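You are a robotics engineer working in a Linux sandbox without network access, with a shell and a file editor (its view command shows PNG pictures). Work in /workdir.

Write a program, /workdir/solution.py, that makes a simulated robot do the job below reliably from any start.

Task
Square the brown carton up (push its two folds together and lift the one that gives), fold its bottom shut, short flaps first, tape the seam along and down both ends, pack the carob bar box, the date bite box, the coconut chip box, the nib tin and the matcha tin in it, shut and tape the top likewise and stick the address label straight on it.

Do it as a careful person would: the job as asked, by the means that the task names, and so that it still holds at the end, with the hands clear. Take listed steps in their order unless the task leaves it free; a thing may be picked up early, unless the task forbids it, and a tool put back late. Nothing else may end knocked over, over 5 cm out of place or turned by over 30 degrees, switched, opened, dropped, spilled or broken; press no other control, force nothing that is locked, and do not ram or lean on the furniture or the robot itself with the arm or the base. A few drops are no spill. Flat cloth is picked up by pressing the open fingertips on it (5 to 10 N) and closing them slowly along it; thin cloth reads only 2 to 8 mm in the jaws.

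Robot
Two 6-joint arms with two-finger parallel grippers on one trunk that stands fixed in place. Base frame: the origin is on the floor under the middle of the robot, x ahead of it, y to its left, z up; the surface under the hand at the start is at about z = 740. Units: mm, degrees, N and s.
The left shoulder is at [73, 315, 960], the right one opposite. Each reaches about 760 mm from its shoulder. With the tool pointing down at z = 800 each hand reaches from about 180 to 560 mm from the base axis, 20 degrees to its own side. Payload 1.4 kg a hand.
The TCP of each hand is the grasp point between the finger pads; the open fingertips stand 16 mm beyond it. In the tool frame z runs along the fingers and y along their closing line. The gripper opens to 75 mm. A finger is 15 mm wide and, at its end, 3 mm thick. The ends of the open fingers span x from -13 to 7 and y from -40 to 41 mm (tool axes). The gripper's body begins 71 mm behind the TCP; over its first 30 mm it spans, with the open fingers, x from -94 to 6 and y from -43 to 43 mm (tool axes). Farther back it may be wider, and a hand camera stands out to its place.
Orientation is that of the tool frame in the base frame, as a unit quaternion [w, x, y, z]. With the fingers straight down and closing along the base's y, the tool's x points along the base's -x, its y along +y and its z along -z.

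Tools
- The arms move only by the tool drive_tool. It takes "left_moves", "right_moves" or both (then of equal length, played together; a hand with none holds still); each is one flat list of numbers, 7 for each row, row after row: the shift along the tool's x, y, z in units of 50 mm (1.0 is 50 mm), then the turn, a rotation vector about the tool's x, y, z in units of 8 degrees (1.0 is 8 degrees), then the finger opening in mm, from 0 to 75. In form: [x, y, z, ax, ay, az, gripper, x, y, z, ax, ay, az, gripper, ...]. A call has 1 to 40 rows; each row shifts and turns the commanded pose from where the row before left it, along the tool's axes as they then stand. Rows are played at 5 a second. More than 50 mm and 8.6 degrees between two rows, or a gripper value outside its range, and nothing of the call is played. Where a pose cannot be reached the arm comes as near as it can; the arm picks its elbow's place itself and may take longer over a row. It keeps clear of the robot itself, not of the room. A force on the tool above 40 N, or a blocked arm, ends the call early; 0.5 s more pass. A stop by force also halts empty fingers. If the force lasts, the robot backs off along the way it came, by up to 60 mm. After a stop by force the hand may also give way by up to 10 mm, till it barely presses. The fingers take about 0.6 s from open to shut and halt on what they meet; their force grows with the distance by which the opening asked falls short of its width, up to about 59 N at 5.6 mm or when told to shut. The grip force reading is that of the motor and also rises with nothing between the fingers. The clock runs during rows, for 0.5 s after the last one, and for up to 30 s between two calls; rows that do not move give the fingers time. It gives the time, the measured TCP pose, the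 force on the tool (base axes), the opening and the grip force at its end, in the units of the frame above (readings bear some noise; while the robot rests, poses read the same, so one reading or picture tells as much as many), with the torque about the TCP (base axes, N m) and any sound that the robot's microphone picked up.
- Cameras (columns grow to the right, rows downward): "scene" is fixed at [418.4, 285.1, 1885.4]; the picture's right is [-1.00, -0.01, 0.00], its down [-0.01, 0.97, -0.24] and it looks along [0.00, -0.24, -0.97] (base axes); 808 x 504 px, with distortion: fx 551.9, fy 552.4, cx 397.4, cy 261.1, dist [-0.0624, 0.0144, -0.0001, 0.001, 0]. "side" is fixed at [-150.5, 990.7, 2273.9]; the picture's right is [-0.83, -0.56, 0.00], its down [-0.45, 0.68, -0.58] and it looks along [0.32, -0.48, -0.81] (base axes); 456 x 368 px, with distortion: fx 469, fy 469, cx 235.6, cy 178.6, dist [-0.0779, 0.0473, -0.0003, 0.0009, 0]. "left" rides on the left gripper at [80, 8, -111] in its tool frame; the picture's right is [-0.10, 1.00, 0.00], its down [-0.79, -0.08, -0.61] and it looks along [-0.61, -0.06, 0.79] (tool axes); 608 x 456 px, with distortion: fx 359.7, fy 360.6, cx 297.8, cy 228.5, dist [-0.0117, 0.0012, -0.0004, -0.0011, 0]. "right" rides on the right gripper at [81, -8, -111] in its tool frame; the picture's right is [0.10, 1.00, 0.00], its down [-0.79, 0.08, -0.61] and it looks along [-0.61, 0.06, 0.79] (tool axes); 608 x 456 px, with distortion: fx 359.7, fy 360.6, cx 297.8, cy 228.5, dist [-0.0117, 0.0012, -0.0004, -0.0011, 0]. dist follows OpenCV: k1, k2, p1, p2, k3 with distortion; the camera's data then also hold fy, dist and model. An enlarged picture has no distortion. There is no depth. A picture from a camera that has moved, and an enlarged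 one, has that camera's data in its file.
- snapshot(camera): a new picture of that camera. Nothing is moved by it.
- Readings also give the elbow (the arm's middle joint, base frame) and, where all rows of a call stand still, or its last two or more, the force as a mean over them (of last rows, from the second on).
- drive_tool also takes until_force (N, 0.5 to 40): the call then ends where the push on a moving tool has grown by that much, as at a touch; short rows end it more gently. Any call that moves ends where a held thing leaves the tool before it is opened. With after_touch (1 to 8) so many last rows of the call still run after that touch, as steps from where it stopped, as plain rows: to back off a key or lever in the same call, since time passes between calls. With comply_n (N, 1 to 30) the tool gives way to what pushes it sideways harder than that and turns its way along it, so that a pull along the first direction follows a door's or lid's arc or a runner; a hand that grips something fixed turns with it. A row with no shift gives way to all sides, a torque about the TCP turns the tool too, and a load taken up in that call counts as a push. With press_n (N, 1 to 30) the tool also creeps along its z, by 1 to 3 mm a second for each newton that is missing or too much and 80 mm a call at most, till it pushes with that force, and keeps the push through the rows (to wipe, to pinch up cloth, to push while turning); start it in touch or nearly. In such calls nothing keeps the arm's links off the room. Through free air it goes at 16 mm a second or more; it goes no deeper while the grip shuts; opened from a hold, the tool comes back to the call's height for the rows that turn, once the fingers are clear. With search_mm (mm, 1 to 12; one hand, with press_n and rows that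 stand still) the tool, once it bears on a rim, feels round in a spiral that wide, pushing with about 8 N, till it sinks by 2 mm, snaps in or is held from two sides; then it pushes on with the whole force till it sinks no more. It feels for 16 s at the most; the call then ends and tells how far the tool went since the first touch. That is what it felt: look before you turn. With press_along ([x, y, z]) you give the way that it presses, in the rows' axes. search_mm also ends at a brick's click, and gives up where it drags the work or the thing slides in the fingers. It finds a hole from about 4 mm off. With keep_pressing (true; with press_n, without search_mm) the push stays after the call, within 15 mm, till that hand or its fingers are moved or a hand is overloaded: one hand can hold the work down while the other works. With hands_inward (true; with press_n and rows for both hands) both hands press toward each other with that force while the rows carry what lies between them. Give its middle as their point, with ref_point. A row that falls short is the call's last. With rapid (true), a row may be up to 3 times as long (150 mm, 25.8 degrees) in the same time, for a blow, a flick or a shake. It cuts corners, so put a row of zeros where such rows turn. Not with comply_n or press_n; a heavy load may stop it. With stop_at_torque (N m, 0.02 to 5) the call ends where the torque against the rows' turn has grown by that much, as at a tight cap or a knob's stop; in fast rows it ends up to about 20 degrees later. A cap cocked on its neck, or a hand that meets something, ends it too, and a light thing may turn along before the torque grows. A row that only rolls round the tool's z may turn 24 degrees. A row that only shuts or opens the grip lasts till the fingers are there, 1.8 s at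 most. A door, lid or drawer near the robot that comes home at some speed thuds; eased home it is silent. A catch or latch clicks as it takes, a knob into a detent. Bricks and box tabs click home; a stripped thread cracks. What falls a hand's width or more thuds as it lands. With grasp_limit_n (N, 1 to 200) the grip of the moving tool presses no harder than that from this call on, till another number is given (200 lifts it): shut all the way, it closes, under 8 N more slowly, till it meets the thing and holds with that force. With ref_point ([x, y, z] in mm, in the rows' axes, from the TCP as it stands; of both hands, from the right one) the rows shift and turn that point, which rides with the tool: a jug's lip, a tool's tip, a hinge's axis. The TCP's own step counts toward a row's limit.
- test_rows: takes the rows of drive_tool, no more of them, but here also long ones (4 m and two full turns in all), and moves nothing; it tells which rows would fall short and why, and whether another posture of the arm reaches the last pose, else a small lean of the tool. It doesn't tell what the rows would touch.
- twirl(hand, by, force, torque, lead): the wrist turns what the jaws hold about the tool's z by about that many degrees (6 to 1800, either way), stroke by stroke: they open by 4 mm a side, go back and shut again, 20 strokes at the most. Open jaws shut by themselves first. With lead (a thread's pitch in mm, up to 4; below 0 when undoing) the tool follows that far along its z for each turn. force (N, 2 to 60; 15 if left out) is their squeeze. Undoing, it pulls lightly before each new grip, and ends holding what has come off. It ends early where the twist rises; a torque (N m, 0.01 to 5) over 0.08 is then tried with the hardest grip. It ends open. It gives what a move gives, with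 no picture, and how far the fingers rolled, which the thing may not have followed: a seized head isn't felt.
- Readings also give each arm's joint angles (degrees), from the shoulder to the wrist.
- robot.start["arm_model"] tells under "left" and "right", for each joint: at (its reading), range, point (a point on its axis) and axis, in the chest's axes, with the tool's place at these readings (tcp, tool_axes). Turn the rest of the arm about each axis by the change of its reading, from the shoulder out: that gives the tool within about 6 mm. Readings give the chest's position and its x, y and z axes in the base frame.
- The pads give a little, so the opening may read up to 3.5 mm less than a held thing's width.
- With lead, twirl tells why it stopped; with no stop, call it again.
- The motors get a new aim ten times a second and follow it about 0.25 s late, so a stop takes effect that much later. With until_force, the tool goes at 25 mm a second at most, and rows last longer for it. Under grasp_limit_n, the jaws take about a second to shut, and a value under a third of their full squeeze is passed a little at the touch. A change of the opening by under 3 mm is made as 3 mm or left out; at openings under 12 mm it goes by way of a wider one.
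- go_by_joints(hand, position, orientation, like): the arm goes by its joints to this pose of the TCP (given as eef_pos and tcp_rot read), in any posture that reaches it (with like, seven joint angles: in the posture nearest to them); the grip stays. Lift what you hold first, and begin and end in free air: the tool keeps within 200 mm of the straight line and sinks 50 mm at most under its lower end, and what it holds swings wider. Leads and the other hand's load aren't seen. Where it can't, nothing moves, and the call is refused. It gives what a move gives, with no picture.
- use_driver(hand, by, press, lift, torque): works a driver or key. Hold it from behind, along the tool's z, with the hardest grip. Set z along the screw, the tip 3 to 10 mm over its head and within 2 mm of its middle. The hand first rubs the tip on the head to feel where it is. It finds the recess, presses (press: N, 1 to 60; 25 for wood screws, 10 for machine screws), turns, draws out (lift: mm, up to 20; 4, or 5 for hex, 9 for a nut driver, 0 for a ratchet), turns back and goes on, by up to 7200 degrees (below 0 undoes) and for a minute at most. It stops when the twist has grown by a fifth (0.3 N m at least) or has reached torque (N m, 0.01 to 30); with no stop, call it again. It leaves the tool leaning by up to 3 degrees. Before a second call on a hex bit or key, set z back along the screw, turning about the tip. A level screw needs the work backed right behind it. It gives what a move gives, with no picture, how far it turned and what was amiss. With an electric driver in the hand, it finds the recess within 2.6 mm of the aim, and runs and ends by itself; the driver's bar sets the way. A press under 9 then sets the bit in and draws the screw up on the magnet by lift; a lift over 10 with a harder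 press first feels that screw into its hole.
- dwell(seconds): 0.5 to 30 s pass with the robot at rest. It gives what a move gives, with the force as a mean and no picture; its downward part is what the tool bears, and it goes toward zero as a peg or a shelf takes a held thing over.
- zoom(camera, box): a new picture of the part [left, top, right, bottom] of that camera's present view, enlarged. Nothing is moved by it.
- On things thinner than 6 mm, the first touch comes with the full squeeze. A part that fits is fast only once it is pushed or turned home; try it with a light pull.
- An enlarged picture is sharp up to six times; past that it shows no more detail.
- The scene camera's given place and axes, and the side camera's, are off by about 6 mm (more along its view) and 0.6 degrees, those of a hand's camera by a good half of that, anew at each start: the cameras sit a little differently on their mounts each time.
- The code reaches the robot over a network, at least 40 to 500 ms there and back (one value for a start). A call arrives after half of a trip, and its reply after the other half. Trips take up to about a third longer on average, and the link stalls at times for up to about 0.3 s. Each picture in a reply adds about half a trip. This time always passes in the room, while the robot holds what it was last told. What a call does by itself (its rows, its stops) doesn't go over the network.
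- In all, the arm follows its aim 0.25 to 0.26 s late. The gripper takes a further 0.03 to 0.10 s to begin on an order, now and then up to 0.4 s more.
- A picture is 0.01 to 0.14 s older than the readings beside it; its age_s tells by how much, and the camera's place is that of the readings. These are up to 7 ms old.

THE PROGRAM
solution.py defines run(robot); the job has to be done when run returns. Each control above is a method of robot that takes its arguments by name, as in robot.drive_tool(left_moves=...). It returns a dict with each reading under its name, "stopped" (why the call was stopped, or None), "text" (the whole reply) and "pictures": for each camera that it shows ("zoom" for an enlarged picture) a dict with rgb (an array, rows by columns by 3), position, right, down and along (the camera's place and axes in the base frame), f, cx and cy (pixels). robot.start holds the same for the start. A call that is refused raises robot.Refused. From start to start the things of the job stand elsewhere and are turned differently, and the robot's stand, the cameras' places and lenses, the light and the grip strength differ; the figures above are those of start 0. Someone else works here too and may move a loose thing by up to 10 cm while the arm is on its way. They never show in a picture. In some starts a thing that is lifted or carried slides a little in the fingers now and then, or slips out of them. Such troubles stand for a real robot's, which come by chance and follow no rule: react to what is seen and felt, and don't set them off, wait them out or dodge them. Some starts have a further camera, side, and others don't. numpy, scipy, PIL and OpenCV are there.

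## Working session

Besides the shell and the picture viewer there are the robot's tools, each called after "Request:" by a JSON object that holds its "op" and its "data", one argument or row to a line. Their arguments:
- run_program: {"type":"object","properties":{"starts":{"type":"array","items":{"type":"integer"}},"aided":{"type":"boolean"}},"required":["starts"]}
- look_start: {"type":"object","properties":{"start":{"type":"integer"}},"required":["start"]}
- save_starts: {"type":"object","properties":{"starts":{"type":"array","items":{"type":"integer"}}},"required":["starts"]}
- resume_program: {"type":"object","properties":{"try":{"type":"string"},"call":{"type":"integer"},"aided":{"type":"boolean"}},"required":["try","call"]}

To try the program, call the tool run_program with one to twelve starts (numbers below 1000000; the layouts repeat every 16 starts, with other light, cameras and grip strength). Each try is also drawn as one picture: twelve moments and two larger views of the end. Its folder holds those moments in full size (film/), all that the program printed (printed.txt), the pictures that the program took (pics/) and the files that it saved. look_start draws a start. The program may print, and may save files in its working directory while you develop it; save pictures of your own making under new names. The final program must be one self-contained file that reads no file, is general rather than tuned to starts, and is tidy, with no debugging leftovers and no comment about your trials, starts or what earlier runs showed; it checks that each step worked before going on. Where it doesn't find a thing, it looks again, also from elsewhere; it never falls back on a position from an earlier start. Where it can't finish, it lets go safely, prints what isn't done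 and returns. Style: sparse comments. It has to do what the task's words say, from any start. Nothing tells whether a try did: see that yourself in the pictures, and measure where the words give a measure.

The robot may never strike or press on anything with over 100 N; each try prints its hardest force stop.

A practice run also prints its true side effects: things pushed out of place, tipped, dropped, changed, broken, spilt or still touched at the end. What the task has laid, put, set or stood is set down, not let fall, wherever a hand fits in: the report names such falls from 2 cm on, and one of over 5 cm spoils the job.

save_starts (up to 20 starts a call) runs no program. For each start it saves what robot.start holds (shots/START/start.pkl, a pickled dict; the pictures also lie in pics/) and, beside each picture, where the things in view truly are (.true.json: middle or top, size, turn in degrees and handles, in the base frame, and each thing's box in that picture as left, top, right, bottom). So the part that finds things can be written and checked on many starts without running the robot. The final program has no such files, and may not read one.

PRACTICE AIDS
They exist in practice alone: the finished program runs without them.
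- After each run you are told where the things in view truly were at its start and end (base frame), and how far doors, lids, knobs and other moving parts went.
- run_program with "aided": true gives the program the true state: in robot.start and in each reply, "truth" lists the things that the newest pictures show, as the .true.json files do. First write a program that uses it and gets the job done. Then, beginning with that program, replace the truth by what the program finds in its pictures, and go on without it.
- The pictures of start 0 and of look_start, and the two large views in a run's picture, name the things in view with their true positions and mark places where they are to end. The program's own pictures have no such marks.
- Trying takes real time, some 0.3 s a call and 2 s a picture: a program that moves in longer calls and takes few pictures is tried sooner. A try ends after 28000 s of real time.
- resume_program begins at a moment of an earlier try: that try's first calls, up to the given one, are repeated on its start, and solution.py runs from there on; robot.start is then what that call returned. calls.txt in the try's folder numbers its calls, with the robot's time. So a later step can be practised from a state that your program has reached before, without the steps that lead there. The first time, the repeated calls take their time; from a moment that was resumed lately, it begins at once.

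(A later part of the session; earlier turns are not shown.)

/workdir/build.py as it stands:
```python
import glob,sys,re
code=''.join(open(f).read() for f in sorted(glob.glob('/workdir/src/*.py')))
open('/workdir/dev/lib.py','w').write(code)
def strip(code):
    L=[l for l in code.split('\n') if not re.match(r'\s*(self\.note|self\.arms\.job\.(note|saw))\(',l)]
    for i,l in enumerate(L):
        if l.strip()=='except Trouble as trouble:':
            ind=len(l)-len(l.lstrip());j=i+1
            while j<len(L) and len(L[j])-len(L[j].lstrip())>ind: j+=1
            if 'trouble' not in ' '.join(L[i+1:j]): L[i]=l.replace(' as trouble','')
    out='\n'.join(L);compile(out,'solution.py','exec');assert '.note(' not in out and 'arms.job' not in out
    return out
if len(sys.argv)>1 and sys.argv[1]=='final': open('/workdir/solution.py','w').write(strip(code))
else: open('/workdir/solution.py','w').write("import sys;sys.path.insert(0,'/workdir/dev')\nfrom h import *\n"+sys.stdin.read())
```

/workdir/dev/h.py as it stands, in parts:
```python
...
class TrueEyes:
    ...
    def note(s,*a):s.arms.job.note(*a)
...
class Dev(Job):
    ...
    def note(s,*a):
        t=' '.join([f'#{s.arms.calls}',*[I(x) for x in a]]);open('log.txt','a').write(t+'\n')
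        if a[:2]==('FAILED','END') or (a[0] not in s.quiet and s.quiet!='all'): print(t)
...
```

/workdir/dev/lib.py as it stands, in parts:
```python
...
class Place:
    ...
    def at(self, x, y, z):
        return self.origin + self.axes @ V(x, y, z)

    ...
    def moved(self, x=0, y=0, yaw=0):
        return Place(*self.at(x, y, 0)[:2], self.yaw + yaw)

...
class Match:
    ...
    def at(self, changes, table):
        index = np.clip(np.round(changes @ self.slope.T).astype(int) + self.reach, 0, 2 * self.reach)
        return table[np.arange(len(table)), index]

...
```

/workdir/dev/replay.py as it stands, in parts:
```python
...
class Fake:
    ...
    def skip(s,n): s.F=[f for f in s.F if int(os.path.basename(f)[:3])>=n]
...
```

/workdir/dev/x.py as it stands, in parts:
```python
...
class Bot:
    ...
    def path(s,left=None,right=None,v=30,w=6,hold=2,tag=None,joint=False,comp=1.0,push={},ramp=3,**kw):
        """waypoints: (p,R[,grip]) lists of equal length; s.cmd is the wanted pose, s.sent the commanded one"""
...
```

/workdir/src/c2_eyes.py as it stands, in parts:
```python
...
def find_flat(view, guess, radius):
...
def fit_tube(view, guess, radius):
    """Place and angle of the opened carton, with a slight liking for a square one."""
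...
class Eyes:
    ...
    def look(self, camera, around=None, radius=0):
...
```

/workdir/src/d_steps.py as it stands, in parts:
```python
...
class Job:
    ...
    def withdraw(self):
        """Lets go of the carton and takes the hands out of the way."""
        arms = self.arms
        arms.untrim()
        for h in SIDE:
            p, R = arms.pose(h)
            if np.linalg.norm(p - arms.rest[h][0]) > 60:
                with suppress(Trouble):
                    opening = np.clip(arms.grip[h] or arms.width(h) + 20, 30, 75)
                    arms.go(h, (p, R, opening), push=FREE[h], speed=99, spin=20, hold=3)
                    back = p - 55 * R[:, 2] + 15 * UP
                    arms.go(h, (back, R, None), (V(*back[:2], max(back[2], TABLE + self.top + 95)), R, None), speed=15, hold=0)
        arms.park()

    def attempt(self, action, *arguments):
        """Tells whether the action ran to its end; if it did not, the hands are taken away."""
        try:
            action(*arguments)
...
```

```bash
cd /workdir; grep -n "def seek" -A110 src/c2_eyes.py; cat dev/replay.py
```

```text
426:    def seek(self, what, see, around, size, radius, least, sure=0):
427-        """Looks for a thing near where it should be, then farther afield and from elsewhere, till it is sure."""
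428-        wide, sightings = max(radius, 130), []
429-        for camera, r in (("scene", radius), *((camera, wide) for camera in self.fixed), (None, wide)):
430-            view = self.look(camera, around, size + r) if camera else self.from_hand(around)
431-            found, score = see(view, r)
432-            self.arms.job.saw(what, camera, view, found, score, least)
433-            if score > least:
434-                sightings.append((found, score - 0.15 * (camera == "side")))
435-                if score > sure:
436-                    break
437-        if not sightings:
438-            raise Trouble(f"the {what} was not found")
439-        return max(sightings, key=lambda sighting: sighting[1])[0]
440-
441-    def below(self, hand, see, guess, least, mm=80, degrees=360):
442-        """Where a hand that is about to take a thing sees it. Missed twice in one place, it is only hard to see from there."""
443-        view = self.look(hand)
444-        found, score = see(view, guess, 45)
445-        self.arms.job.saw("below", hand, view, found, score, least, guess)
446-        if score > least and found.near(guess, mm, degrees):
447-            return found
448-        missed, self.missed = self.missed, guess
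449-        if missed and missed.near(guess, 15, 360):
450-            return guess
451-        raise Trouble("it is not where it was")
452-
453-    def clear_the_view(self):
454-        """Chooses resting places from which the arms hide little of the table."""
455-        eye = self.fixed["scene"].position
456-        table = block(np.linspace(220, 640, 8), np.linspace(-570, 420, 16), (TABLE + 30,))
457-        points = np.vstack([table, block(np.linspace(270, 560, 6), np.linspace(-170, 150, 6), (TABLE + 250,))])
458-        rays = (points - eye) / np.linalg.norm(points - eye, axis=1)[:, None]
459-        for h, s in SIDE.items():
460-            def hidden(pose):
461-                centres, radii = zip(*spheres(links(h, ik(h, *pose)[0])))
462-                return (np.linalg.norm(np.cross((centres - eye)[:, None], rays), axis=2) < V(*radii)[:, None] + 15).any(0).sum()
463-
464-            places = [(a, shoulder(h) + rz(s * a) @ V(r, 0, 60)) for r in (235, 195, 160) for a in (12, 30, 50, 70)]
465-            poses = [(p, rz(s * a) @ ry(-15) @ DOWN) for a, p in places if p[1] > -445]
466-            self.arms.rest[h] = min(poses, key=hidden)
467-
468-    def flat(self, guess, radius=30):
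469-        return self.seek("flat carton", lambda view, r: find_flat(view, guess.moved(y=-40), r),
470-                         guess.at(0, -75, 10), 190, radius, 0.58, 0.65)
471-
472-    def first_flat(self):
473-        """Finds the carton; its size tells how far off the cameras are, and the scene camera sets the frame for all."""
474-        flat = self.flat(self.flat(Place(420, -20, 0), 330))
475-        for camera in self.fixed:
476-            view = self.look(camera, flat.at(0, -75, 10), 230)
477-            seen, score, excess = fit_flat(view, flat, 45, 2, scaled=True)
478-            if score > 0.58:
479-                self.shift[camera] += excess * (seen.origin - view.position) + flat.origin - seen.origin
480-        return flat
481-
482-    def calibrate(self, hand, flat):
483-        """Learns the arm's build from what its camera sees of the flat carton."""
484-        arms, shots = self.arms, []
485-        for pose in vantages(hand, np.maximum(flat.at(0, -75, 10), V(290, 100 * SIDE[hand] - 300, 0)), 10):
486-            arms.go(hand, pose, by_joints=True, speed=45, spin=8, hold=3)
487-            shots.append((arms.joints(hand), self.look(hand)))
488-        arms.park(hand)
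489-        for _ in range(2):
490-            for q, view in shots:
491-                view.position, view.axes = arms.build[hand].camera(q, *view.given)
492-            sightings = [(q, view, *lines) for q, view in shots if (lines := sight_flat(view, flat))]
493-            arms.build[hand] = fit_build(hand, sightings)
494-            self.arms.job.note("build", hand, len(sightings), arms.build[hand].numbers)
495-        arms.by_joints(hand, *arms.rest[hand])
496-        return len(sightings) >= 6
497-
498-    def tube(self, guess):
499-        return self.seek("opened carton", lambda view, r: fit_tube(view, guess, r), guess.at(0, 0, 90), 160, 45, 0.6)
500-
501-    def box(self, guess, top, likely):
502-        """Place of the standing carton, how far it is out of square, and the angles of its flaps."""
503-        return self.seek("carton", lambda view, r: fit_box(view, guess, r, top, likely), guess.at(0, 0, 0.7 * top), 145, 42, 0.74)
504-
505-    def shut(self, guess, top):
506-        """Place of the shut carton, and whether tape shows along its seam."""
507-        def see(view, radius):
508-            box, score = fit_shut(view, guess, radius, top)
509-            return (box, tape_share(view, box, top) > 0.8), score
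510-
511-        return self.seek("shut carton", see, guess.at(0, 0, 0.7 * top), 145, 42, 0.68)
512-
513-    def gun(self, guess, radius=40):
514-        try:
515-            return self.seek("tape gun", lambda view, r: see_gun(view, guess, r), guess.at(0, 0, 50), 150, radius, 0.62, 0.74)
516-        except Trouble:
517-            if radius > 200:
518-                raise
519-            return self.gun(self.gun(guess, 330))
520-
521-    def board(self, pattern, guess):
522-        return self.seek("grey board", lambda view, r: see_board(view, pattern, guess, r), guess.at(0, 0, BOARD), 170, 80, 0.5)
523-
524-    def good(self, name, guess, radius=70):
525-        return self.seek(name, lambda view, r: see_good(view, name, guess, r), guess.at(0, 0, 40), 60, radius, 0.36, 0.52)
526-
527-    def label(self, guess, radius=70, height=FEEDER):
528-        return self.seek("address label", lambda view, r: see_label(view, guess, r, height),
529-                         guess.at(0, 0, height), 70, radius, 0.6, 0.66)
530-
531-    def label_gone(self, place):
532-        view = self.look("scene", place.at(0, 0, FEEDER), 110)
533-        _, score = see_label(view, place, 20)
534-        self.arms.job.saw("address label", "scene", view, _, score, 0.5)
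535-        return score < 0.5
"""rebuilds a job's state from the pictures of a final-build run"""
from d import *
import json,os
def pic(f):
    p=json.load(open(f[:-4]+'.json'));p['rgb']=np.array(Image.open(f).convert('RGB'));return p
def mount(f,p,q):
    c=json.load(open(f));R=Rotation.from_quat([*q[1:],q[0]]).as_matrix()
    return (V(*c['position'])-p)@R,R.T@V(c['right'],c['down'],c['along']).T
M={'right':mount('/workdir/runs/177_start145/pics/324_right.json',V(608.9,-86,1020.5),[0.526,-0.309,0.696,0.378]),
   'left':mount('/workdir/runs/177_start145/pics/323_left.json',V(389.4,10.8,938),[0.232,0.286,0.926,-0.079])}
class Fake:
    class Refused(Exception):pass
    def __init__(s,run):
        F=sorted(glob.glob(f'/workdir/runs/{run}/pics/*.png'));s.F=[f for f in F if '/000_' not in f]
        P={f.split('_')[-1][:-4]:pic(f) for f in F if '/000_' in f};s.pose={};s.w={h:75 for h in SIDE}
        for h in SIDE:s.by(h,P[h])
        s.start=s.reply(P)
    def by(s,h,c):
        R=Rotation.from_matrix(V(c['right'],c['down'],c['along']).T@M[h][1].T).as_matrix();s.pose[h]=V(*c['position'])-R@M[h][0],R
    def reply(s,P={}):
        r=dict(pictures=P,text='',stopped=None,time_s=0)
        for h in SIDE:
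            x,y,z,w=Rotation.from_matrix(s.pose[h][1]).as_quat();r.update({h+'_eef_pos':s.pose[h][0],h+'_tcp_rot':[w,x,y,z],h+'_gripper_width':s.w[h]})
        return r
    def drive_tool(s,**k):
        for h in SIDE:
            for r in np.reshape(k.get(h+'_moves',[]),(-1,7)):
                p,R=s.pose[h];s.pose[h]=p+R@r[:3]*50,R@from_rotvec(r[3:6]*8);s.w[h]=r[6]
        return s.reply()
    def go_by_joints(s,hand,position,orientation):
        s.pose[hand]=V(*position),Rotation.from_quat([*orientation[1:],orientation[0]]).as_matrix();return s.reply()
    def snapshot(s,camera,name=None):
        f=s.F.pop(0);assert (name or camera) in f,(f,camera);p=pic(f)
        if camera in SIDE:s.by(camera,p)
        return s.reply({name or camera:p})
    def test_rows(s,**k):return s.reply()
    def zoom(s,camera,box):return s.snapshot(camera,'zoom')
    def skip(s,n): s.F=[f for f in s.F if int(os.path.basename(f)[:3])>=n]
def keep(j,name):
    v=[{k:x for k,x in o.__dict__.items() if k not in('arms','eyes','robot','now','job','quiet','cams','note','last','move')} for o in(j,j.arms,j.eyes)]
    pickle.dump(v,open(f'/workdir/rooms/{name}.pkl','wb'))
if __name__=='__main__':
    run=sys.argv[1];os.makedirs('/tmp/'+run,exist_ok=True);os.chdir('/tmp/'+run)
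    r=Fake(run);j=Dev(r);j.quiet=("saw","##");j.survey();print(r.F[0],j.box,j.gun)
    if '144' in run: j.box=j.eyes.flat(j.box,90)
    else:
        r.skip(267);j.see_box(j.tape_at,[47,47,86,86]);r.skip(291);j.gun=j.eyes.gun(j.handy_place())
    print(j.box,j.gun,j.flaps);keep(j,run)
```

```bash
cd /workdir; grep -n "^def fit_tube" -A32 src/c2_eyes.py; grep -n "^def find_flat" -A22 src/c2_eyes.py; sed -n 255,386p src/d_steps.py; cat runs/181_start165/printed.txt | tail -20; ls runs/181_start165/pics | tail -40 | tr '\n' ' '
```

```text
189:def fit_tube(view, guess, radius):
190-    """Place and angle of the opened carton, with a slight liking for a square one."""
191-    fits = []
192-    for angle in range(90, 15, -8):
193-        solid = Solid(view, lying, guess, [angle])
194-        solid.locate(radius, 15)
195-        place, score = solid.refine([4])
196-        fits.append(((place, solid.n[3]), score - 0.05 * (angle < 90)))
197-    return max(fits, key=lambda fit: fit[1])
198-
199-
200-def fit_box(view, guess, radius, top, likely):
201-    """Begins with the likely flaps, and with other shapes and turns only if they fit badly."""
202-    flaps = likely[0]
203-    least = np.where(np.min(likely, 0) > V(180, 180, 45, 45), 42, -18)  # a short flap that has been folded stays so
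204-    shapes = [[0, *angles] for angles in likely] + [[-7, *flaps], [7, *flaps], [0, *flaps[:2], 0, 0], [0, 0, 0, 55, 55], [-20, 0, 0, 0, 0]]
205-    turns = (0, 36, -36, 72, -72)
206-    starts = [(0, shape) for shape in shapes] if radius < 100 else [(a, shape) for shape in shapes[:2] for a in turns]
207-    fits = []
208-    for turn, shape in starts:
209-        solid = Solid(view, lambda shear, *angles: standing(top, shear, angles), guess.moved(yaw=turn), np.maximum(shape, [-90, *least]))
210-        solid.locate(radius, 18)
211-        for stage in range(3):
212-            for i in range(4, 8) if stage else ():
213-                solid.scan(i, np.arange(least[i - 4], 91, 6))
214-            solid.refine([3, 3, 3, 3, 3])
215-            solid.locate(6, 3)
216-            place, score = solid.refine([3, 4, 4, 4, 4])
217-            surprise = np.minimum(np.abs(solid.n[4:] - flaps), 40).sum()
218-            fits.append(((place, solid.n[3], solid.n[4:].copy()), score - 0.0005 * surprise))
219-        if max(score for _, score in fits) > 0.845:
220-            break
221-    return max(fits, key=lambda fit: fit[1])
86:def find_flat(view, guess, radius):
87-    light, size = view.colour[..., 0], int(12 * view.scale(guess.origin)) | 1
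88-    dark = cv2.morphologyEx(light, cv2.MORPH_BLACKHAT, np.ones((size, size)))
89-    among_card = cv2.blur(view.brown.astype(np.float32), (3 * size, 3 * size)) > 0.6
90-    slots = SLOTS.find(view, np.clip(dark / 0.8, 0, 1) * among_card, guess, radius, 90)[0]
91-    place, score, _ = max((fit_flat(view, slots.moved(yaw=turn).moved(y=40), 10, 2) for turn in (0, 180)), key=lambda fit: fit[1])
92-    return Place(*place.origin[:2], wrap(place.yaw)), score
93-
94-
95-def outline(face):
96-    return [(a, b, 0) for a, b in zip(face, np.roll(face, -1, 0))]
97-
98-
99-def standing(top, shear, angles):
100-    """Faces and lines of the standing carton; the flaps are the far and near long ones, then the left and right short ones."""
101-    faces, lines = [], []
102-    for (out, half, wide, hinge), angle in zip(((V(1, 0, 0), 77, 107, 2), (V(-1, 0, 0), 77, 107, 2),
103-                                               (V(0, 1, 0), 112, 72, 5.7), (V(0, -1, 0), 112, 72, 5.7)), angles):
104-        across, foot, edge = np.cross(UP, out), out * (half + 1), out * half + UP * (top - hinge)
105-        tip = edge + 75 * (np.cos(rad(angle)) * UP - np.sin(rad(angle)) * out)
106-        wall = V(*[foot + s * (wide + 6) * across + z * UP for s, z in ((-1, top - hinge), (-1, 0), (1, 0), (1, top - hinge))])
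107-        flap = V(edge - wide * across, tip - wide * across, tip + wide * across, edge + wide * across)
108-        faces += [wall, flap]
        arms.go(hand, tip(back, 12), tip(back, 110), speed=10, hold=0, push=FREE[hand])
        arms.park(hand)
        if not on_table and force >= 8:
            raise Trouble("the finger caught on the table's edge")

    def move_board(self, pattern, board, goal, see=None):
        """Gives the place that the board has got to. A finger that caught goes higher next time, one that missed lower."""
        carton, level = (self.box, 500) if self.top == SHORT else (self.box.moved(y=-75), 25), 4
        for i in range(18):
            there = board.near(goal, min(16 + 5 * i, 35), min(9 + 2 * i, 15 + i / 2))
            plan = not there and next_shove(pattern, board, goal, self.room, *carton)
            if not plan:
                break
            self.note("plan", board, goal, *plan)
            caught = not self.attempt(self.shove, *plan[1:], level)
            before, board = board, board.towards(plan[0], 0.6)
            board = see(board) if see else self.eyes.board(pattern, board)
            level += 3 if caught else -2 * board.near(before, 10, 4)
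        if not board.near(goal, 43, 24):
            raise Trouble("a board would not move")
        return board

    def move_gun_board(self, goal):
        self.board = self.move_board(GUN_BOARD, self.board, goal)
        self.gun = self.eyes.gun(self.board.moved(yaw=10))

    def make_room(self):
        if self.board_home:
            raise Trouble("there is no room to square the carton")
        self.board = self.board_home = self.eyes.board(GUN_BOARD, self.gun.moved(yaw=-10))
        self.move_gun_board(self.board.moved(y=-70))
        self.box = self.eyes.flat(self.box)
        self.room = Room(self.eyes.look("scene"), self.box)

    def board_back(self):
        if self.board_home:
            self.board = self.eyes.board(GUN_BOARD, self.board)
            self.move_gun_board(self.board_home)

    def lay_out(self):
        """Slides the flat carton to where it can be squared. If it is cramped, the gun's board makes way."""
        for _ in range(12):
            middle = self.box.moved(y=-75)
            if self.room.slack(middle.numbers()) >= 0:
                return
            end = self.room.next_slide(middle)
            if end is None:
                self.make_room()
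                continue
            self.note("slide", end.moved(y=75))
            self.attempt(self.slide, middle, end, {h: V(0, 95 * s, 0) for h, s in SIDE.items()}, 4)
            self.box = self.eyes.flat(middle.towards(end, 0.7).moved(y=75), 60)
        raise Trouble("the flat carton would not slide into place")

    def opening(self, angle, floor, away=0, up=0):
        """Waypoints of the finger that backs the lower fold and of the one that leads the upper fold, at this angle."""
        k, slant = np.clip((angle - 24) / 48, 0, 1), np.interp(angle, [39, 72, 102], [8, 20, 12])
        over = rx(-max(slant, angle - 90)) @ UP * np.clip((angle - 15) * 0.7, 0, 20)
        lead = V(0, -113 - 2 * away, floor[1] + up / 2) + rx(-angle) @ V(0, -150, 0) - over
        return {"left": self.box.tip(0, 115 + away, floor[0] + up, rx(-22 - 13 * k) @ rz(25 - 25 * k) @ ry(-10) @ DOWN, 0),
                "right": self.box.tip(*lead, rx(-slant) @ ry(-10 - angle / 9) @ DOWN, 0)}

    def swing(self, floor, start, end, force, hold=0):
        C, diagonal = self.box.axes, unit(V(0, 220 + 150 * np.cos(rad(end)), -150 * np.sin(rad(end))))
        path = [self.opening(angle, floor) for angle in np.linspace(start, end, abs(end - start) // 3 + 1)[1:]]
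        self.arms.move(**both(*path), hold=hold, push={"left": C @ V(0, -0.7 * force, -5), "right": force * C @ diagonal})

    def push_over(self, floor):
        """Bends the walls so far past square that they spring back to it."""
        arms, C = self.arms, self.box.axes
        self.swing(floor, 72, 114, 4)
        self.note("swung", *[self.box.local(arms.tip(h)) for h in SIDE], *[arms.now[h + "_wrist_force"] for h in SIDE])
        arms.shift("right", C @ V(0, 44, -32), speed=6)
        arms.dwell(12)
        self.note("over", *[self.box.local(arms.tip(h)) for h in SIDE], *[arms.now[h + "_wrist_force"] for h in SIDE])
        p, stop = arms.aim["right"][0], self.opening(114, floor)["left"][0]
        arms.go("right", (p + C @ V(0, -110, 50), None, None), (p + C @ V(0, -210, 60), None, None),
                speed=12, hold=0, push=FREE["right"])
        arms.move(push=FREE)
        arms.move(left=[(stop + C @ V(0, 20, 30), None, None), (stop + C @ V(0, 70, 170), None, None)],
                  right=[(p + C @ V(0, -220, 115), None, None)], hold=0)
        arms.park()

    def raise_fold(self, lean, rise, force):
        """Pushes the folds together and swings the one that rises over."""
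        arms, flat = self.arms, self.box
        C = flat.axes

        def folds(gap, z):
            return {"left": flat.tip(0, 115 + gap, z[0], rx(-22) @ rz(25) @ ry(-10) @ DOWN, 0),
                    "right": flat.tip(0, -265 - gap, z[1], rx(-lean) @ rz(-25 * (lean < 0)) @ ry(-10) @ DOWN, 0)}

        def squeeze(left, down, right):
            return {"left": C @ V(0, -left, -down), "right": C @ V(0, right, 0)}

        arms.move(**both(folds(12, (150, 150))), by_joints=True, hold=0)
        arms.move(**both(folds(12, (22, 22))))
        arms.move(**both(folds(12, (-3, -3))), speed=4)
        floor = V(*[arms.tip(h)[2] - TABLE for h in SIDE])
        z = floor + V(0, rise)
        arms.move(**both(folds(12, z)), speed=3)
        arms.move(**both(folds(0, z)), speed=4, push=squeeze(4, 3, 3))
        arms.move(hold=3, push=squeeze(12, 6, 13))
        self.note("folds", floor, *[flat.local(arms.tip(h)) for h in SIDE])
        if np.linalg.norm(arms.tip("left") - arms.tip("right")) < 352:
            raise Trouble("a finger slipped over the fold")
        arms.move(**both(folds(0, z + V(0, 8))), speed=2, hold=3, ramp=6, push=squeeze(0.86 * force, 0.37 * force, force))
        self.note("squeezed", *[flat.local(arms.tip(h)) for h in SIDE], *[arms.now[h + "_wrist_force"] for h in SIDE])
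        arms.go("right", folds(-3, z + V(0, 32))["right"], speed=3, hold=0)
        self.swing(floor, 15, 24, 10)
        self.swing(floor, 24, 51, 4)
        self.swing(floor, 51, 72, 3, 2)
        self.note("lag", (arms.aim["right"][0] - arms.pose("right")[0]) @ C)
        lag = (arms.aim["right"][0] - arms.pose("right")[0]) @ C[:, 1]
        if lag > 32:
            self.swing(floor, 72, 15, 3)
        if not 0 < lag < 32:
            raise Trouble("the fold did not rise")
        self.push_over(floor)

    def raise_further(self, angle):
        """Takes up the swing of a carton that has sprung back half open."""
        arms, floor, angle = self.arms, V(0, 0), min(round(angle), 66)
        arms.move(**both(self.opening(angle, floor, 16, 170)), by_joints=True, hold=0)
        arms.move(**both(self.opening(angle, floor, 10, 22)), speed=20)
        arms.move(**both(self.opening(angle, floor, 6, -3)), speed=4)
        floor[0] = arms.tip("left")[2] - TABLE
        arms.move(**both(self.opening(angle, floor)), speed=4, hold=0)
        self.swing(floor, angle, 72, 3, 2)
        self.note("lag", (arms.aim["right"][0] - arms.pose("right")[0]) @ self.box.axes, floor)
        self.push_over(floor)

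Stopped, because the flat carton would not slide into place. Not done: square the carton, stand it bottom up, fold the bottom, tape the bottom, turn it over, pack it, fold the top, tape the top, put the tape gun back, stick the label on straight, tidy up.
296_zoom.json 296_zoom.png 315_zoom.json 315_zoom.png 316_zoom.json 316_zoom.png 317_zoom.json 317_zoom.png 319_left.json 319_left.png 339_zoom.json 339_zoom.png 340_zoom.json 340_zoom.png 341_zoom.json 341_zoom.png 359_zoom.json 359_zoom.png 360_zoom.json 360_zoom.png 361_zoom.json 361_zoom.png 364_left.json 364_left.png 384_zoom.json 384_zoom.png 385_zoom.json 385_zoom.png 386_zoom.json 386_zoom.png 404_zoom.json 404_zoom.png 405_zoom.json 405_zoom.png 406_zoom.json 406_zoom.png 408_left.json 408_left.png 414_zoom.json 414_zoom.png 
```

```bash
cd /workdir; python - <<'E'
import sys;sys.path.insert(0,'dev'); from ed import Ed
with Ed('src/d_steps.py') as e:
    e.rep('''        with suppress(Trouble):
            if not raised:
                self.box = self.eyes.flat(self.box, 60)
                return 0
        with suppress(Trouble):
            tube, angle = self.eyes.tube(self.box)
            if angle > 22:
                self.box = tube
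                return angle
''','''        place = self.box if raised else self.eyes.half_open(self.box)
        if place:
            with suppress(Trouble):
                tube, angle = self.eyes.tube(place)
                if angle > 22:
                    self.box = tube
                    return angle
''')
with Ed('src/c2_eyes.py') as e:
    e.rep('''    def box(self, guess, top, likely):
''','''    def half_open(self, guess):
        """Place of the carton if it looks opened rather than flat."""
        view = self.look("scene", guess.at(0, -75, 10), 250)
        (place, angle), score = fit_tube(view, guess, 75)
        flat = find_flat(view, guess.moved(y=-40), 75)[1]
        self.arms.job.note("half open", place, angle, score, flat)
        return place if angle > 22 and score > max(flat, 0.6) else None

    def box(self, guess, top, likely):
''')
E
python build.py </dev/null >/dev/null; python build.py final; ls dev/*.py | head -50 | tr '\n' ' '; grep -n "def __bool__\|def __len__\|^class Place" src/*.py; grep -n "kept" -B2 -A12 src/*dev*.py | head -50; grep -l "the fold did not rise\|slipped over the fold" runs/1[5-8]*/printed.txt | tail
```

```text
dev/b9.py dev/cal.py dev/cal2.py dev/cal3.py dev/cal4.py dev/core.py dev/d.py dev/ed.py dev/g.py dev/g1.py dev/h.py dev/k1.py dev/k2.py dev/k3.py dev/k4.py dev/k5.py dev/l1.py dev/lib.py dev/p10.py dev/p11.py dev/p5.py dev/p5b.py dev/p6.py dev/p7.py dev/p8.py dev/p9.py dev/q1.py dev/q2.py dev/q3.py dev/q7.py dev/q8.py dev/q9.py dev/replay.py dev/s1.py dev/s2.py dev/s3.py dev/s4.py dev/st.py dev/t1.py dev/t2.py dev/t3.py dev/t4.py dev/t5.py dev/t6.py dev/t7.py dev/t8.py dev/t9.py dev/w1.py dev/w2.py dev/w3.py src/a_geometry.py:65:class Place:grep: src/*dev*.py: No such file or directory
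```

```bash
cd /workdir/dev; cat > ho.py <<'E'
from replay import *
import time
for run,ns in (('181_start165',(104,130,131)),('175_start144',(103,129,130))):
    os.makedirs('/tmp/'+run,exist_ok=True);os.chdir('/tmp/'+run)
    for n in ns:
        r=Fake(run);j=Dev(r,kept=run);j.quiet=("saw",)
        r.skip(n);print(r.F[0],j.box);t=time.time()
        print(n,j.eyes.half_open(j.box),time.time()-t)
E
timeout 200 python ho.py 2>&1 | tail -30
```

```text
/workdir/runs/181_start165/pics/104_zoom.png 360,21,8
#3 half open 351,73,7 16 1 1
104 None 4.310923099517822
/workdir/runs/181_start165/pics/130_zoom.png 360,21,8
#3 half open 347,73,6 51 1 0
130 347,73,6 4.423035383224487
/workdir/runs/181_start165/pics/131_zoom.png 360,21,8
#3 half open 348,64,7 55 1 0
131 348,64,7 4.6021409034729
/workdir/runs/175_start144/pics/103_zoom.png 436,59,-1
#3 half open 435,57,-2 9 1 1
103 None 4.85374116897583
/workdir/runs/175_start144/pics/129_zoom.png 436,59,-1
#3 half open 439,93,-2 53 1 0
129 439,93,-2 4.814556837081909
/workdir/runs/175_start144/pics/130_zoom.png 436,59,-1
#3 half open 438,91,-2 56 1 1
130 438,91,-2 4.6274285316467285
```

```bash
cd /workdir; python build.py final; diff final_181.py solution.py; python -m pyflakes solution.py 2>&1 | head; cp solution.py final_182.py; cp -r src src_old14
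```

```text
1114a1115,1121
>     def half_open(self, guess):
>         """Place of the carton if it looks opened rather than flat."""
>         view = self.look("scene", guess.at(0, -75, 10), 250)
>         (place, angle), score = fit_tube(view, guess, 75)
>         flat = find_flat(view, guess.moved(y=-40), 75)[1]
>         return place if angle > 22 and score > max(flat, 0.6) else None
> 
1524,1532c1531,1537
<         with suppress(Trouble):
<             if not raised:
<                 self.box = self.eyes.flat(self.box, 60)
<                 return 0
<         with suppress(Trouble):
<             tube, angle = self.eyes.tube(self.box)
<             if angle > 22:
<                 self.box = tube
<                 return angle
---
>         place = self.box if raised else self.eyes.half_open(self.box)
>         if place:
>             with suppress(Trouble):
>                 tube, angle = self.eyes.tube(place)
>                 if angle > 22:
>                     self.box = tube
>                     return angle
python3.13: No module named pyflakes
```

Request:
{"op": "run_program", "data": {
  "starts": [165,168,169,170,171,172,173,174,175,176,177,178]
}}

```text
start 165: the program ran to its end; ended at 1567 s after 673 calls; force stops 0; side effects: none; picture: runs/182_start165/film.png
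truly, at the start (base frame, mm): brown carton middle [338.0, 24.0, 742.0], turned -76.0 degrees; carob bar box middle [219.0, 287.0, 764.0], turned -87.0 degrees; brown carton inside top [295.0, 13.0, 818.0], turned -76.0 degrees; date bite box middle [298.0, 291.0, 766.0], turned -87.0 degrees; coconut chip box middle [373.0, 296.0, 766.0], turned -87.0 degrees; nib tin middle [443.0, 345.0, 767.0], turned -87.0 degrees; matcha tin middle [448.0, 255.0, 767.0], turned -87.0 degrees; address label middle [627.0, -322.0, 815.0], turned -104.0 degrees; snack board middle [328.0, 293.0, 744.0], turned -87.0 degrees; brown carton front bottom flap middle [252.0, 2.0, 742.0], turned to 0.0 degrees (shut 90.0, open 0.0); brown carton left bottom flap middle [247.0, 37.0, 748.0], turned to 0.0 degrees (shut 90.0, open 0.0); brown carton back bottom flap middle [290.0, -143.0, 751.0], turned to 0.0 degrees (shut 90.0, open 0.0); brown carton left wall middle [330.0, 58.0, 748.0], turned to 2.0 degrees (shut 90.0, open 0.0); brown carton back wall middle [376.0, -121.0, 751.0], turned to 178.0 degrees (shut 90.0, open 0.0); brown carton front top flap middle [424.0, 46.0, 742.0], turned to 0.0 degrees (shut 90.0, open 0.0); brown carton left top flap middle [412.0, 79.0, 748.0], turned to 0.0 degrees (shut 90.0, open 0.0)
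truly, at the end (base frame, mm): brown carton middle [402.0, -82.0, 792.0], turned 150.0 degrees; carob bar box middle [478.0, 5.0, 763.0], turned -29.0 degrees; brown carton inside top [440.0, -15.0, 748.0], turned 150.0 degrees; date bite box middle [437.0, -60.0, 764.0], turned -29.0 degrees; coconut chip box middle [436.0, -59.0, 800.0], turned -29.0 degrees; nib tin middle [514.0, -12.0, 800.0], turned -138.0 degrees; matcha tin middle [443.0, 18.0, 796.0], turned -106.0 degrees; address label middle [424.0, -41.0, 845.0], turned -119.0 degrees; snack board middle [328.0, 293.0, 744.0], turned -87.0 degrees; red tape gun middle [364.0, -360.0, 777.0], turned 5.0 degrees; tape gun board middle [366.0, -351.0, 744.0], turned -94.0 degrees; brown carton right top flap middle [375.0, 25.0, 839.0], turned to 89.9 degrees (shut 90.0, open 0.0); brown carton right wall middle [341.0, 42.0, 792.0], turned to 87.4 degrees (shut 90.0, open 0.0); brown carton back top flap middle [454.0, 21.0, 843.0], turned to 90.2 degrees (shut 90.0, open 0.0); brown carton back wall middle [473.0, 54.0, 792.0], turned to 92.6 degrees (shut 90.0, open 0.0); brown carton right bottom flap middle [375.0, 25.0, 745.0], turned to 89.7 degrees (shut 90.0, open 0.0)
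truly, parts that move: brown carton front bottom flap turns from 90 (shut) to 0 (open) degrees: 0 at the start, -12.4 to 90.3 on the way, 90 at the end; brown carton left bottom flap turns from 90 (shut) to 0 (open) degrees: 0 at the start, 0 to 96.9 on the way, 89.7 at the end; brown carton back bottom flap turns from 90 (shut) to 0 (open) degrees: 0 at the start, -32.7 to 90.3 on the way, 90 at the end; brown carton left wall turns from 90 (shut) to 0 (open) degrees: 2 at the start, 2 to 135 on the way, 87.4 at the end; brown carton back wall turns from 90 (shut) to 0 (open) degrees: 178 at the start, 45 to 178 on the way, 92.6 at the end; brown carton front top flap turns from 90 (shut) to 0 (open) degrees: 0 at the start, -0.7 to 90.3 on the way, 90.2 at the end; brown carton left top flap turns from 90 (shut) to 0 (open) degrees: 0 at the start, -6.3 to 97.6 on the way, 89.9 at the end; brown carton back top flap turns from 90 (shut) to 0 (open) degrees: 0 at the start, -1.7 to 90.3 on the way, 90.2 at the end
The carton is packed, taped and labelled.

start 168: the program ran to its end; ended at 1434 s after 642 calls; force stops 0; side effects: none; picture: runs/182_start168/film.png
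truly, at the start (base frame, mm): brown carton middle [444.0, -37.0, 742.0], turned -101.0 degrees; carob bar box middle [327.0, 254.0, 764.0], turned -85.0 degrees; brown carton inside top [400.0, -28.0, 818.0], turned -101.0 degrees; date bite box middle [407.0, 261.0, 766.0], turned -85.0 degrees; coconut chip box middle [482.0, 267.0, 766.0], turned -85.0 degrees; nib tin middle [549.0, 318.0, 767.0], turned -85.0 degrees; matcha tin middle [557.0, 229.0, 767.0], turned -85.0 degrees; address label middle [740.0, -357.0, 815.0], turned -85.0 degrees; brown carton front bottom flap middle [356.0, -20.0, 742.0], turned to 0.0 degrees (shut 90.0, open 0.0); brown carton left bottom flap middle [366.0, 14.0, 748.0], turned to 0.0 degrees (shut 90.0, open 0.0); brown carton back bottom flap middle [329.0, -168.0, 751.0], turned to 0.0 degrees (shut 90.0, open 0.0); brown carton left wall middle [450.0, -2.0, 748.0], turned to 2.0 degrees (shut 90.0, open 0.0); brown carton back wall middle [416.0, -184.0, 751.0], turned to 178.0 degrees (shut 90.0, open 0.0); brown carton left top flap middle [533.0, -18.0, 748.0], turned to 0.0 degrees (shut 90.0, open 0.0); brown carton front top flap middle [531.0, -53.0, 742.0], turned to 0.0 degrees (shut 90.0, open 0.0); brown carton back top flap middle [503.0, -200.0, 751.0], turned to 0.0 degrees (shut 90.0, open 0.0)
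truly, at the end (base frame, mm): brown carton middle [386.0, -85.0, 792.0], turned 150.0 degrees; carob bar box middle [467.0, -4.0, 763.0], turned -29.0 degrees; brown carton inside top [425.0, -19.0, 748.0], turned 150.0 degrees; date bite box middle [430.0, -62.0, 764.0], turned -30.0 degrees; coconut chip box middle [426.0, -65.0, 800.0], turned -31.0 degrees; nib tin middle [490.0, -15.0, 799.0], turned -120.0 degrees; matcha tin middle [436.0, 15.0, 796.0], turned -111.0 degrees; address label middle [409.0, -45.0, 845.0], turned -121.0 degrees; red tape gun middle [497.0, -422.0, 777.0], turned 28.0 degrees; snack board middle [437.0, 263.0, 744.0], turned -85.0 degrees; tape gun board middle [495.0, -414.0, 744.0], turned -70.0 degrees; brown carton front top flap middle [406.0, -52.0, 843.0], turned to 90.2 degrees (shut 90.0, open 0.0); brown carton right wall middle [328.0, 38.0, 792.0], turned to 89.1 degrees (shut 90.0, open 0.0); brown carton right top flap middle [361.0, 19.0, 839.0], turned to 89.9 degrees (shut 90.0, open 0.0)
truly, parts that move: brown carton front bottom flap turns from 90 (shut) to 0 (open) degrees: 0 at the start, -13.5 to 90.3 on the way, 90 at the end; brown carton left bottom flap turns from 90 (shut) to 0 (open) degrees: 0 at the start, 0 to 98 on the way, 89.7 at the end; brown carton back bottom flap turns from 90 (shut) to 0 (open) degrees: 0 at the start, -30.9 to 90.3 on the way, 90 at the end; brown carton left wall turns from 90 (shut) to 0 (open) degrees: 2 at the start, 2 to 135 on the way, 89.1 at the end; brown carton back wall turns from 90 (shut) to 0 (open) degrees: 178 at the start, 45 to 178 on the way, 90.9 at the end; brown carton left top flap turns from 90 (shut) to 0 (open) degrees: 0 at the start, -3.1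 to 100.7 on the way, 89.9 at the end; brown carton front top flap turns from 90 (shut) to 0 (open) degrees: 0 at the start, -11.8 to 90.3 on the way, 90.2 at the end; brown carton back top flap turns from 90 (shut) to 0 (open) degrees: 0 at the start, -3.9 to 90.3 on the way, 90.2 at the end
The carton is packed, taped and labelled.

start 169: the program ran to its end; ended at 1600 s after 766 calls; force stops 0; side effects: none; picture: runs/182_start169/film.png
truly, at the start (base frame, mm): brown carton middle [396.0, -24.0, 742.0], turned -99.0 degrees; carob bar box middle [319.0, 270.0, 764.0], turned -92.0 degrees; brown carton inside top [352.0, -18.0, 818.0], turned -99.0 degrees; date bite box middle [399.0, 267.0, 766.0], turned -92.0 degrees; coconut chip box middle [474.0, 265.0, 766.0], turned -92.0 degrees; nib tin middle [547.0, 308.0, 767.0], turned -92.0 degrees; matcha tin middle [544.0, 218.0, 767.0], turned -92.0 degrees; address label middle [749.0, -386.0, 815.0], turned -64.0 degrees; brown carton front bottom flap middle [308.0, -11.0, 742.0], turned to 0.0 degrees (shut 90.0, open 0.0); brown carton left bottom flap middle [317.0, 23.0, 748.0], turned to 0.0 degrees (shut 90.0, open 0.0); brown carton back bottom flap middle [285.0, -159.0, 751.0], turned to 0.0 degrees (shut 90.0, open 0.0); brown carton left wall middle [401.0, 10.0, 748.0], turned to 2.0 degrees (shut 90.0, open 0.0); brown carton back wall middle [373.0, -172.0, 751.0], turned to 178.0 degrees (shut 90.0, open 0.0); brown carton front top flap middle [484.0, -38.0, 742.0], turned to 0.0 degrees (shut 90.0, open 0.0); brown carton left top flap middle [485.0, -3.0, 748.0], turned to 0.0 degrees (shut 90.0, open 0.0); brown carton back top flap middle [461.0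, -186.0, 751.0], turned to 0.0 degrees (shut 90.0, open 0.0)
truly, at the end (base frame, mm): brown carton middle [418.0, -95.0, 792.0], turned 150.0 degrees; carob bar box middle [493.0, -11.0, 763.0], turned -28.0 degrees; brown carton inside top [456.0, -29.0, 748.0], turned 150.0 degrees; date bite box middle [458.0, -71.0, 764.0], turned -30.0 degrees; coconut chip box middle [454.0, -73.0, 800.0], turned -30.0 degrees; nib tin middle [522.0, -24.0, 799.0], turned -121.0 degrees; matcha tin middle [462.0, 8.0, 796.0], turned -113.0 degrees; address label middle [441.0, -66.0, 845.0], turned -120.0 degrees; snack board middle [429.0, 266.0, 744.0], turned -92.0 degrees; red tape gun middle [450.0, -452.0, 777.0], turned 22.0 degrees; tape gun board middle [451.0, -445.0, 744.0], turned -77.0 degrees; brown carton front top flap middle [437.0, -62.0, 843.0], turned to 90.2 degrees (shut 90.0, open 0.0); brown carton right top flap middle [390.0, 11.0, 839.0], turned to 89.9 degrees (shut 90.0, open 0.0); brown carton right wall middle [357.0, 29.0, 792.0], turned to 87.4 degrees (shut 90.0, open 0.0); brown carton left top flap middle [517.0, -65.0, 839.0], turned to 89.9 degrees (shut 90.0, open 0.0); brown carton back top flap middle [470.0, 8.0, 843.0], turned to 90.2 degrees (shut 90.0, open 0.0)
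truly, parts that move: brown carton front bottom flap turns from 90 (shut) to 0 (open) degrees: 0 at the start, -10.5 to 90.3 on the way, 90 at the end; brown carton left bottom flap turns from 90 (shut) to 0 (open) degrees: 0 at the start, 0 to 97.4 on the way, 89.7 at the end; brown carton back bottom flap turns from 90 (shut) to 0 (open) degrees: 0 at the start, -31.8 to 90.3 on the way, 90 at the end; brown carton left wall turns from 90 (shut) to 0 (open) degrees: 2 at the start, 2 to 135 on the way, 87.4 at the end; brown carton back wall turns from 90 (shut) to 0 (open) degrees: 178 at the start, 45 to 178 on the way, 92.6 at the end; brown carton front top flap turns from 90 (shut) to 0 (open) degrees: 0 at the start, -0.9 to 90.3 on the way, 90.2 at the end; brown carton left top flap turns from 90 (shut) to 0 (open) degrees: 0 at the start, -5.4 to 98.5 on the way, 89.9 at the end; brown carton back top flap turns from 90 (shut) to 0 (open) degrees: 0 at the start, -1.3 to 90.3 on the way, 90.2 at the end
The carton is packed, taped and labelled.

start 170: the program ran to its end; ended at 1122 s after 461 calls; force stops 0; side effects: none; picture: runs/182_start170/film.png
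truly, at the start (base frame, mm): brown carton middle [339.0, -28.0, 742.0], turned -88.0 degrees; carob bar box middle [232.0, 255.0, 764.0], turned -86.0 degrees; brown carton inside top [295.0, -30.0, 818.0], turned -88.0 degrees; date bite box middle [312.0, 260.0, 766.0], turned -86.0 degrees; coconut chip box middle [387.0, 265.0, 766.0], turned -86.0 degrees; nib tin middle [456.0, 314.0, 767.0], turned -86.0 degrees; matcha tin middle [462.0, 224.0, 767.0], turned -86.0 degrees; address label middle [610.0, -352.0, 815.0], turned -108.0 degrees; brown carton front bottom flap middle [251.0, -31.0, 742.0], turned to 0.0 degrees (shut 90.0, open 0.0); brown carton left bottom flap middle [253.0, 4.0, 748.0], turned to 0.0 degrees (shut 90.0, open 0.0); brown carton left wall middle [338.0, 7.0, 748.0], turned to 2.0 degrees (shut 90.0, open 0.0); brown carton back bottom flap middle [255.0, -181.0, 751.0], turned to 0.0 degrees (shut 90.0, open 0.0); brown carton back wall middle [344.0, -178.0, 751.0], turned to 178.0 degrees (shut 90.0, open 0.0); brown carton left top flap middle [423.0, 9.0, 748.0], turned to 0.0 degrees (shut 90.0, open 0.0); snack board middle [342.0, 262.0, 744.0], turned -86.0 degrees; brown carton front top flap middle [428.0, -26.0, 742.0], turned to 0.0 degrees (shut 90.0, open 0.0)
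truly, at the end (base frame, mm): brown carton middle [269.0, -147.0, 866.0], turned -22.0 degrees; carob bar box middle [232.0, 255.0, 764.0], turned -86.0 degrees; brown carton inside top [298.0, -76.0, 911.0], turned -22.0 degrees; date bite box middle [312.0, 260.0, 766.0], turned -86.0 degrees; coconut chip box middle [387.0, 265.0, 766.0], turned -86.0 degrees; nib tin middle [456.0, 314.0, 767.0], turned -86.0 degrees; matcha tin middle [462.0, 224.0, 767.0], turned -86.0 degrees; address label middle [610.0, -352.0, 815.0], turned -108.0 degrees; red tape gun middle [352.0, -389.0, 777.0], turned 9.0 degrees; tape gun board middle [353.0, -381.0, 744.0], turned -90.0 degrees; brown carton front bottom flap middle [283.0, -112.0, 917.0], turned to 89.4 degrees (shut 90.0, open 0.0); brown carton front top flap middle [269.0, -145.0, 778.0], turned to 3.5 degrees (shut 90.0, open 0.0); snack board middle [342.0, 262.0, 744.0], turned -86.0 degrees; brown carton right bottom flap middle [365.0, -104.0, 913.0], turned to 89.7 degrees (shut 90.0, open 0.0); brown carton left bottom flap middle [229.0, -47.0, 913.0], turned to 89.7 degrees (shut 90.0, open 0.0); brown carton right wall middle [400.0, -118.0, 866.0], turned to 90.7 degrees (shut 90.0, open 0.0)
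truly, parts that move: brown carton front bottom flap turns from 90 (shut) to 0 (open) degrees: 0 at the start, -13 to 90.3 on the way, 89.4 at the end; brown carton left bottom flap turns from 90 (shut) to 0 (open) degrees: 0 at the start, 0 to 97.7 on the way, 89.7 at the end; brown carton left wall turns from 90 (shut) to 0 (open) degrees: 2 at the start, 2 to 135 on the way, 90.7 at the end; brown carton back bottom flap turns from 90 (shut) to 0 (open) degrees: 0 at the start, -31 to 90.3 on the way, 89.4 at the end; brown carton back wall turns from 90 (shut) to 0 (open) degrees: 178 at the start, 45 to 178 on the way, 89.3 at the end; brown carton left top flap turns from 90 (shut) to 0 (open) degrees: 0 at the start, 0 to 1.3 on the way, 1 at the end; brown carton front top flap turns from 90 (shut) to 0 (open) degrees: 0 at the start, -0.4 to 4.3 on the way, 3.5 at the end; brown carton back top flap turns from 90 (shut) to 0 (open) degrees: 0 at the start, -3.8 to 17.9 on the way, 6.4 at the end
Stopped, because the carton would not move into place. Not done: tape the bottom, turn it over, pack it, fold the top, tape the top, put the tape gun back, stick the label on straight, tidy up.

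start 171: the program ran to its end; ended at 2329 s after 1107 calls; force stops 2, the hardest at 40 N; side effects: none; picture: runs/182_start171/film.png
truly, at the start (base frame, mm): brown carton middle [265.0, -236.0, 742.0], turned -156.0 degrees; carob bar box middle [357.0, 47.0, 764.0], turned -134.0 degrees; brown carton inside top [247.0, -195.0, 818.0], turned -156.0 degrees; date bite box middle [414.0, -9.0, 766.0], turned -134.0 degrees; coconut chip box middle [468.0, -62.0, 766.0], turned -134.0 degrees; nib tin middle [551.0, -80.0, 767.0], turned -134.0 degrees; matcha tin middle [488.0, -144.0, 767.0], turned -134.0 degrees; address label middle [206.0, -633.0, 815.0], turned -132.0 degrees; brown carton left top flap middle [331.0, -300.0, 748.0], turned to 0.0 degrees (shut 90.0, open 0.0); brown carton front top flap middle [301.0, -317.0, 742.0], turned to 0.0 degrees (shut 90.0, open 0.0); brown carton left wall middle [297.0, -222.0, 748.0], turned to 2.0 degrees (shut 90.0, open 0.0); brown carton back top flap middle [164.0, -378.0, 751.0], turned to 0.0 degrees (shut 90.0, open 0.0); brown carton back wall middle [128.0, -297.0, 751.0], turned to 178.0 degrees (shut 90.0, open 0.0); brown carton left bottom flap middle [263.0, -144.0, 748.0], turned to 0.0 degrees (shut 90.0, open 0.0); brown carton front bottom flap middle [229.0, -155.0, 742.0], turned to 0.0 degrees (shut 90.0, open 0.0); carton leaflet middle [492.0, -499.0, 873.0], turned -137.0 degrees
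truly, at the end (base frame, mm): brown carton middle [286.0, -293.0, 792.0], turned 149.0 degrees; carob bar box middle [360.0, -208.0, 762.0], turned -30.0 degrees; brown carton inside top [325.0, -227.0, 748.0], turned 149.0 degrees; date bite box middle [323.0, -267.0, 764.0], turned -30.0 degrees; coconut chip box middle [323.0, -265.0, 800.0], turned -31.0 degrees; nib tin middle [398.0, -224.0, 799.0], turned -131.0 degrees; matcha tin middle [330.0, -189.0, 796.0], turned -107.0 degrees; address label middle [307.0, -250.0, 845.0], turned -123.0 degrees; brown carton front top flap middle [305.0, -261.0, 843.0], turned to 90.2 degrees (shut 90.0, open 0.0); brown carton right top flap middle [260.0, -187.0, 839.0], turned to 89.9 degrees (shut 90.0, open 0.0); brown carton left top flap middle [385.0, -265.0, 839.0], turned to 89.9 degrees (shut 90.0, open 0.0); brown carton back top flap middle [340.0, -191.0, 843.0], turned to 90.2 degrees (shut 90.0, open 0.0); brown carton right wall middle [227.0, -168.0, 792.0], turned to 87.4 degrees (shut 90.0, open 0.0); brown carton front bottom flap middle [305.0, -261.0, 742.0], turned to 90.0 degrees (shut 90.0, open 0.0); brown carton left wall middle [419.0, -283.0, 792.0], turned to 87.4 degrees (shut 90.0, open 0.0); red tape gun middle [-5.0, -517.0, 777.0], turned -33.0 degrees
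truly, parts that move: brown carton left top flap turns from 90 (shut) to 0 (open) degrees: 0 at the start, -5.5 to 98.1 on the way, 89.9 at the end; brown carton front top flap turns from 90 (shut) to 0 (open) degrees: 0 at the start, -1.1 to 90.3 on the way, 90.2 at the end; brown carton left wall turns from 90 (shut) to 0 (open) degrees: 2 at the start, 2 to 135 on the way, 87.4 at the end; brown carton back top flap turns from 90 (shut) to 0 (open) degrees: 0 at the start, -0.8 to 90.3 on the way, 90.2 at the end; brown carton back wall turns from 90 (shut) to 0 (open) degrees: 178 at the start, 45 to 178 on the way, 92.6 at the end; brown carton left bottom flap turns from 90 (shut) to 0 (open) degrees: 0 at the start, 0 to 107.3 on the way, 89.7 at the end; brown carton front bottom flap turns from 90 (shut) to 0 (open) degrees: 0 at the start, -4.6 to 90.3 on the way, 90 at the end; brown carton back bottom flap turns from 90 (shut) to 0 (open) degrees: 0 at the start, -31.1 to 90.3 on the way, 90 at the end
The carton is packed, taped and labelled.

start 172: the program ran to its end; ended at 1362 s after 676 calls; force stops 0; side effects: none; picture: runs/182_start172/film.png
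truly, at the start (base frame, mm): brown carton middle [361.0, -111.0, 742.0], turned -66.0 degrees; carob bar box middle [236.0, 232.0, 764.0], turned -89.0 degrees; brown carton inside top [320.0, -129.0, 818.0], turned -66.0 degrees; date bite box middle [316.0, 234.0, 766.0], turned -89.0 degrees; coconut chip box middle [390.0, 236.0, 766.0], turned -89.0 degrees; nib tin middle [461.0, 283.0, 767.0], turned -89.0 degrees; matcha tin middle [463.0, 193.0, 767.0], turned -89.0 degrees; address label middle [657.0, -430.0, 815.0], turned -75.0 degrees; brown carton left bottom flap middle [269.0, -113.0, 748.0], turned to 0.0 degrees (shut 90.0, open 0.0); brown carton front bottom flap middle [279.0, -147.0, 742.0], turned to 0.0 degrees (shut 90.0, open 0.0); brown carton left wall middle [347.0, -79.0, 748.0], turned to 2.0 degrees (shut 90.0, open 0.0); snack board middle [345.0, 235.0, 744.0], turned -89.0 degrees; brown carton left top flap middle [424.0, -45.0, 748.0], turned to 0.0 degrees (shut 90.0, open 0.0); brown carton back bottom flap middle [339.0, -284.0, 751.0], turned to 0.0 degrees (shut 90.0, open 0.0); brown carton front top flap middle [442.0, -76.0, 742.0], turned to 0.0 degrees (shut 90.0, open 0.0); brown carton back wall middle [421.0, -249.0, 751.0], turned to 178.0 degrees (shut 90.0, open 0.0)
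truly, at the end (base frame, mm): brown carton middle [368.0, -93.0, 792.0], turned 150.0 degrees; carob bar box middle [441.0, -8.0, 762.0], turned -30.0 degrees; brown carton inside top [406.0, -26.0, 748.0], turned 150.0 degrees; date bite box middle [403.0, -67.0, 764.0], turned -30.0 degrees; coconut chip box middle [403.0, -69.0, 800.0], turned -28.0 degrees; nib tin middle [481.0, -23.0, 800.0], turned -124.0 degrees; matcha tin middle [408.0, 8.0, 796.0], turned -105.0 degrees; address label middle [383.0, -53.0, 845.0], turned -120.0 degrees; red tape gun middle [387.0, -516.0, 777.0], turned 7.0 degrees; tape gun board middle [389.0, -507.0, 744.0], turned -92.0 degrees; snack board middle [346.0, 235.0, 744.0], turned -89.0 degrees; brown carton front top flap middle [387.0, -60.0, 843.0], turned to 90.2 degrees (shut 90.0, open 0.0); brown carton right top flap middle [341.0, 14.0, 839.0], turned to 89.9 degrees (shut 90.0, open 0.0); brown carton right wall middle [307.0, 32.0, 792.0], turned to 87.5 degrees (shut 90.0, open 0.0)
truly, parts that move: brown carton left bottom flap turns from 90 (shut) to 0 (open) degrees: 0 at the start, 0 to 100.9 on the way, 89.7 at the end; brown carton front bottom flap turns from 90 (shut) to 0 (open) degrees: 0 at the start, -13 to 90.3 on the way, 90 at the end; brown carton left wall turns from 90 (shut) to 0 (open) degrees: 2 at the start, 2 to 135 on the way, 87.5 at the end; brown carton left top flap turns from 90 (shut) to 0 (open) degrees: 0 at the start, -7.1 to 100.3 on the way, 89.9 at the end; brown carton back bottom flap turns from 90 (shut) to 0 (open) degrees: 0 at the start, -31.8 to 90.3 on the way, 90 at the end; brown carton front top flap turns from 90 (shut) to 0 (open) degrees: 0 at the start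, -0.2 to 90.3 on the way, 90.2 at the end; brown carton back wall turns from 90 (shut) to 0 (open) degrees: 178 at the start, 45 to 178 on the way, 92.5 at the end; brown carton back top flap turns from 90 (shut) to 0 (open) degrees: 0 at the start, -5 to 90.3 on the way, 90.2 at the end
The carton is packed, taped and labelled.

start 173: the program ran to its end; ended at 1350 s after 647 calls; force stops 0; side effects: none; picture: runs/182_start173/film.png
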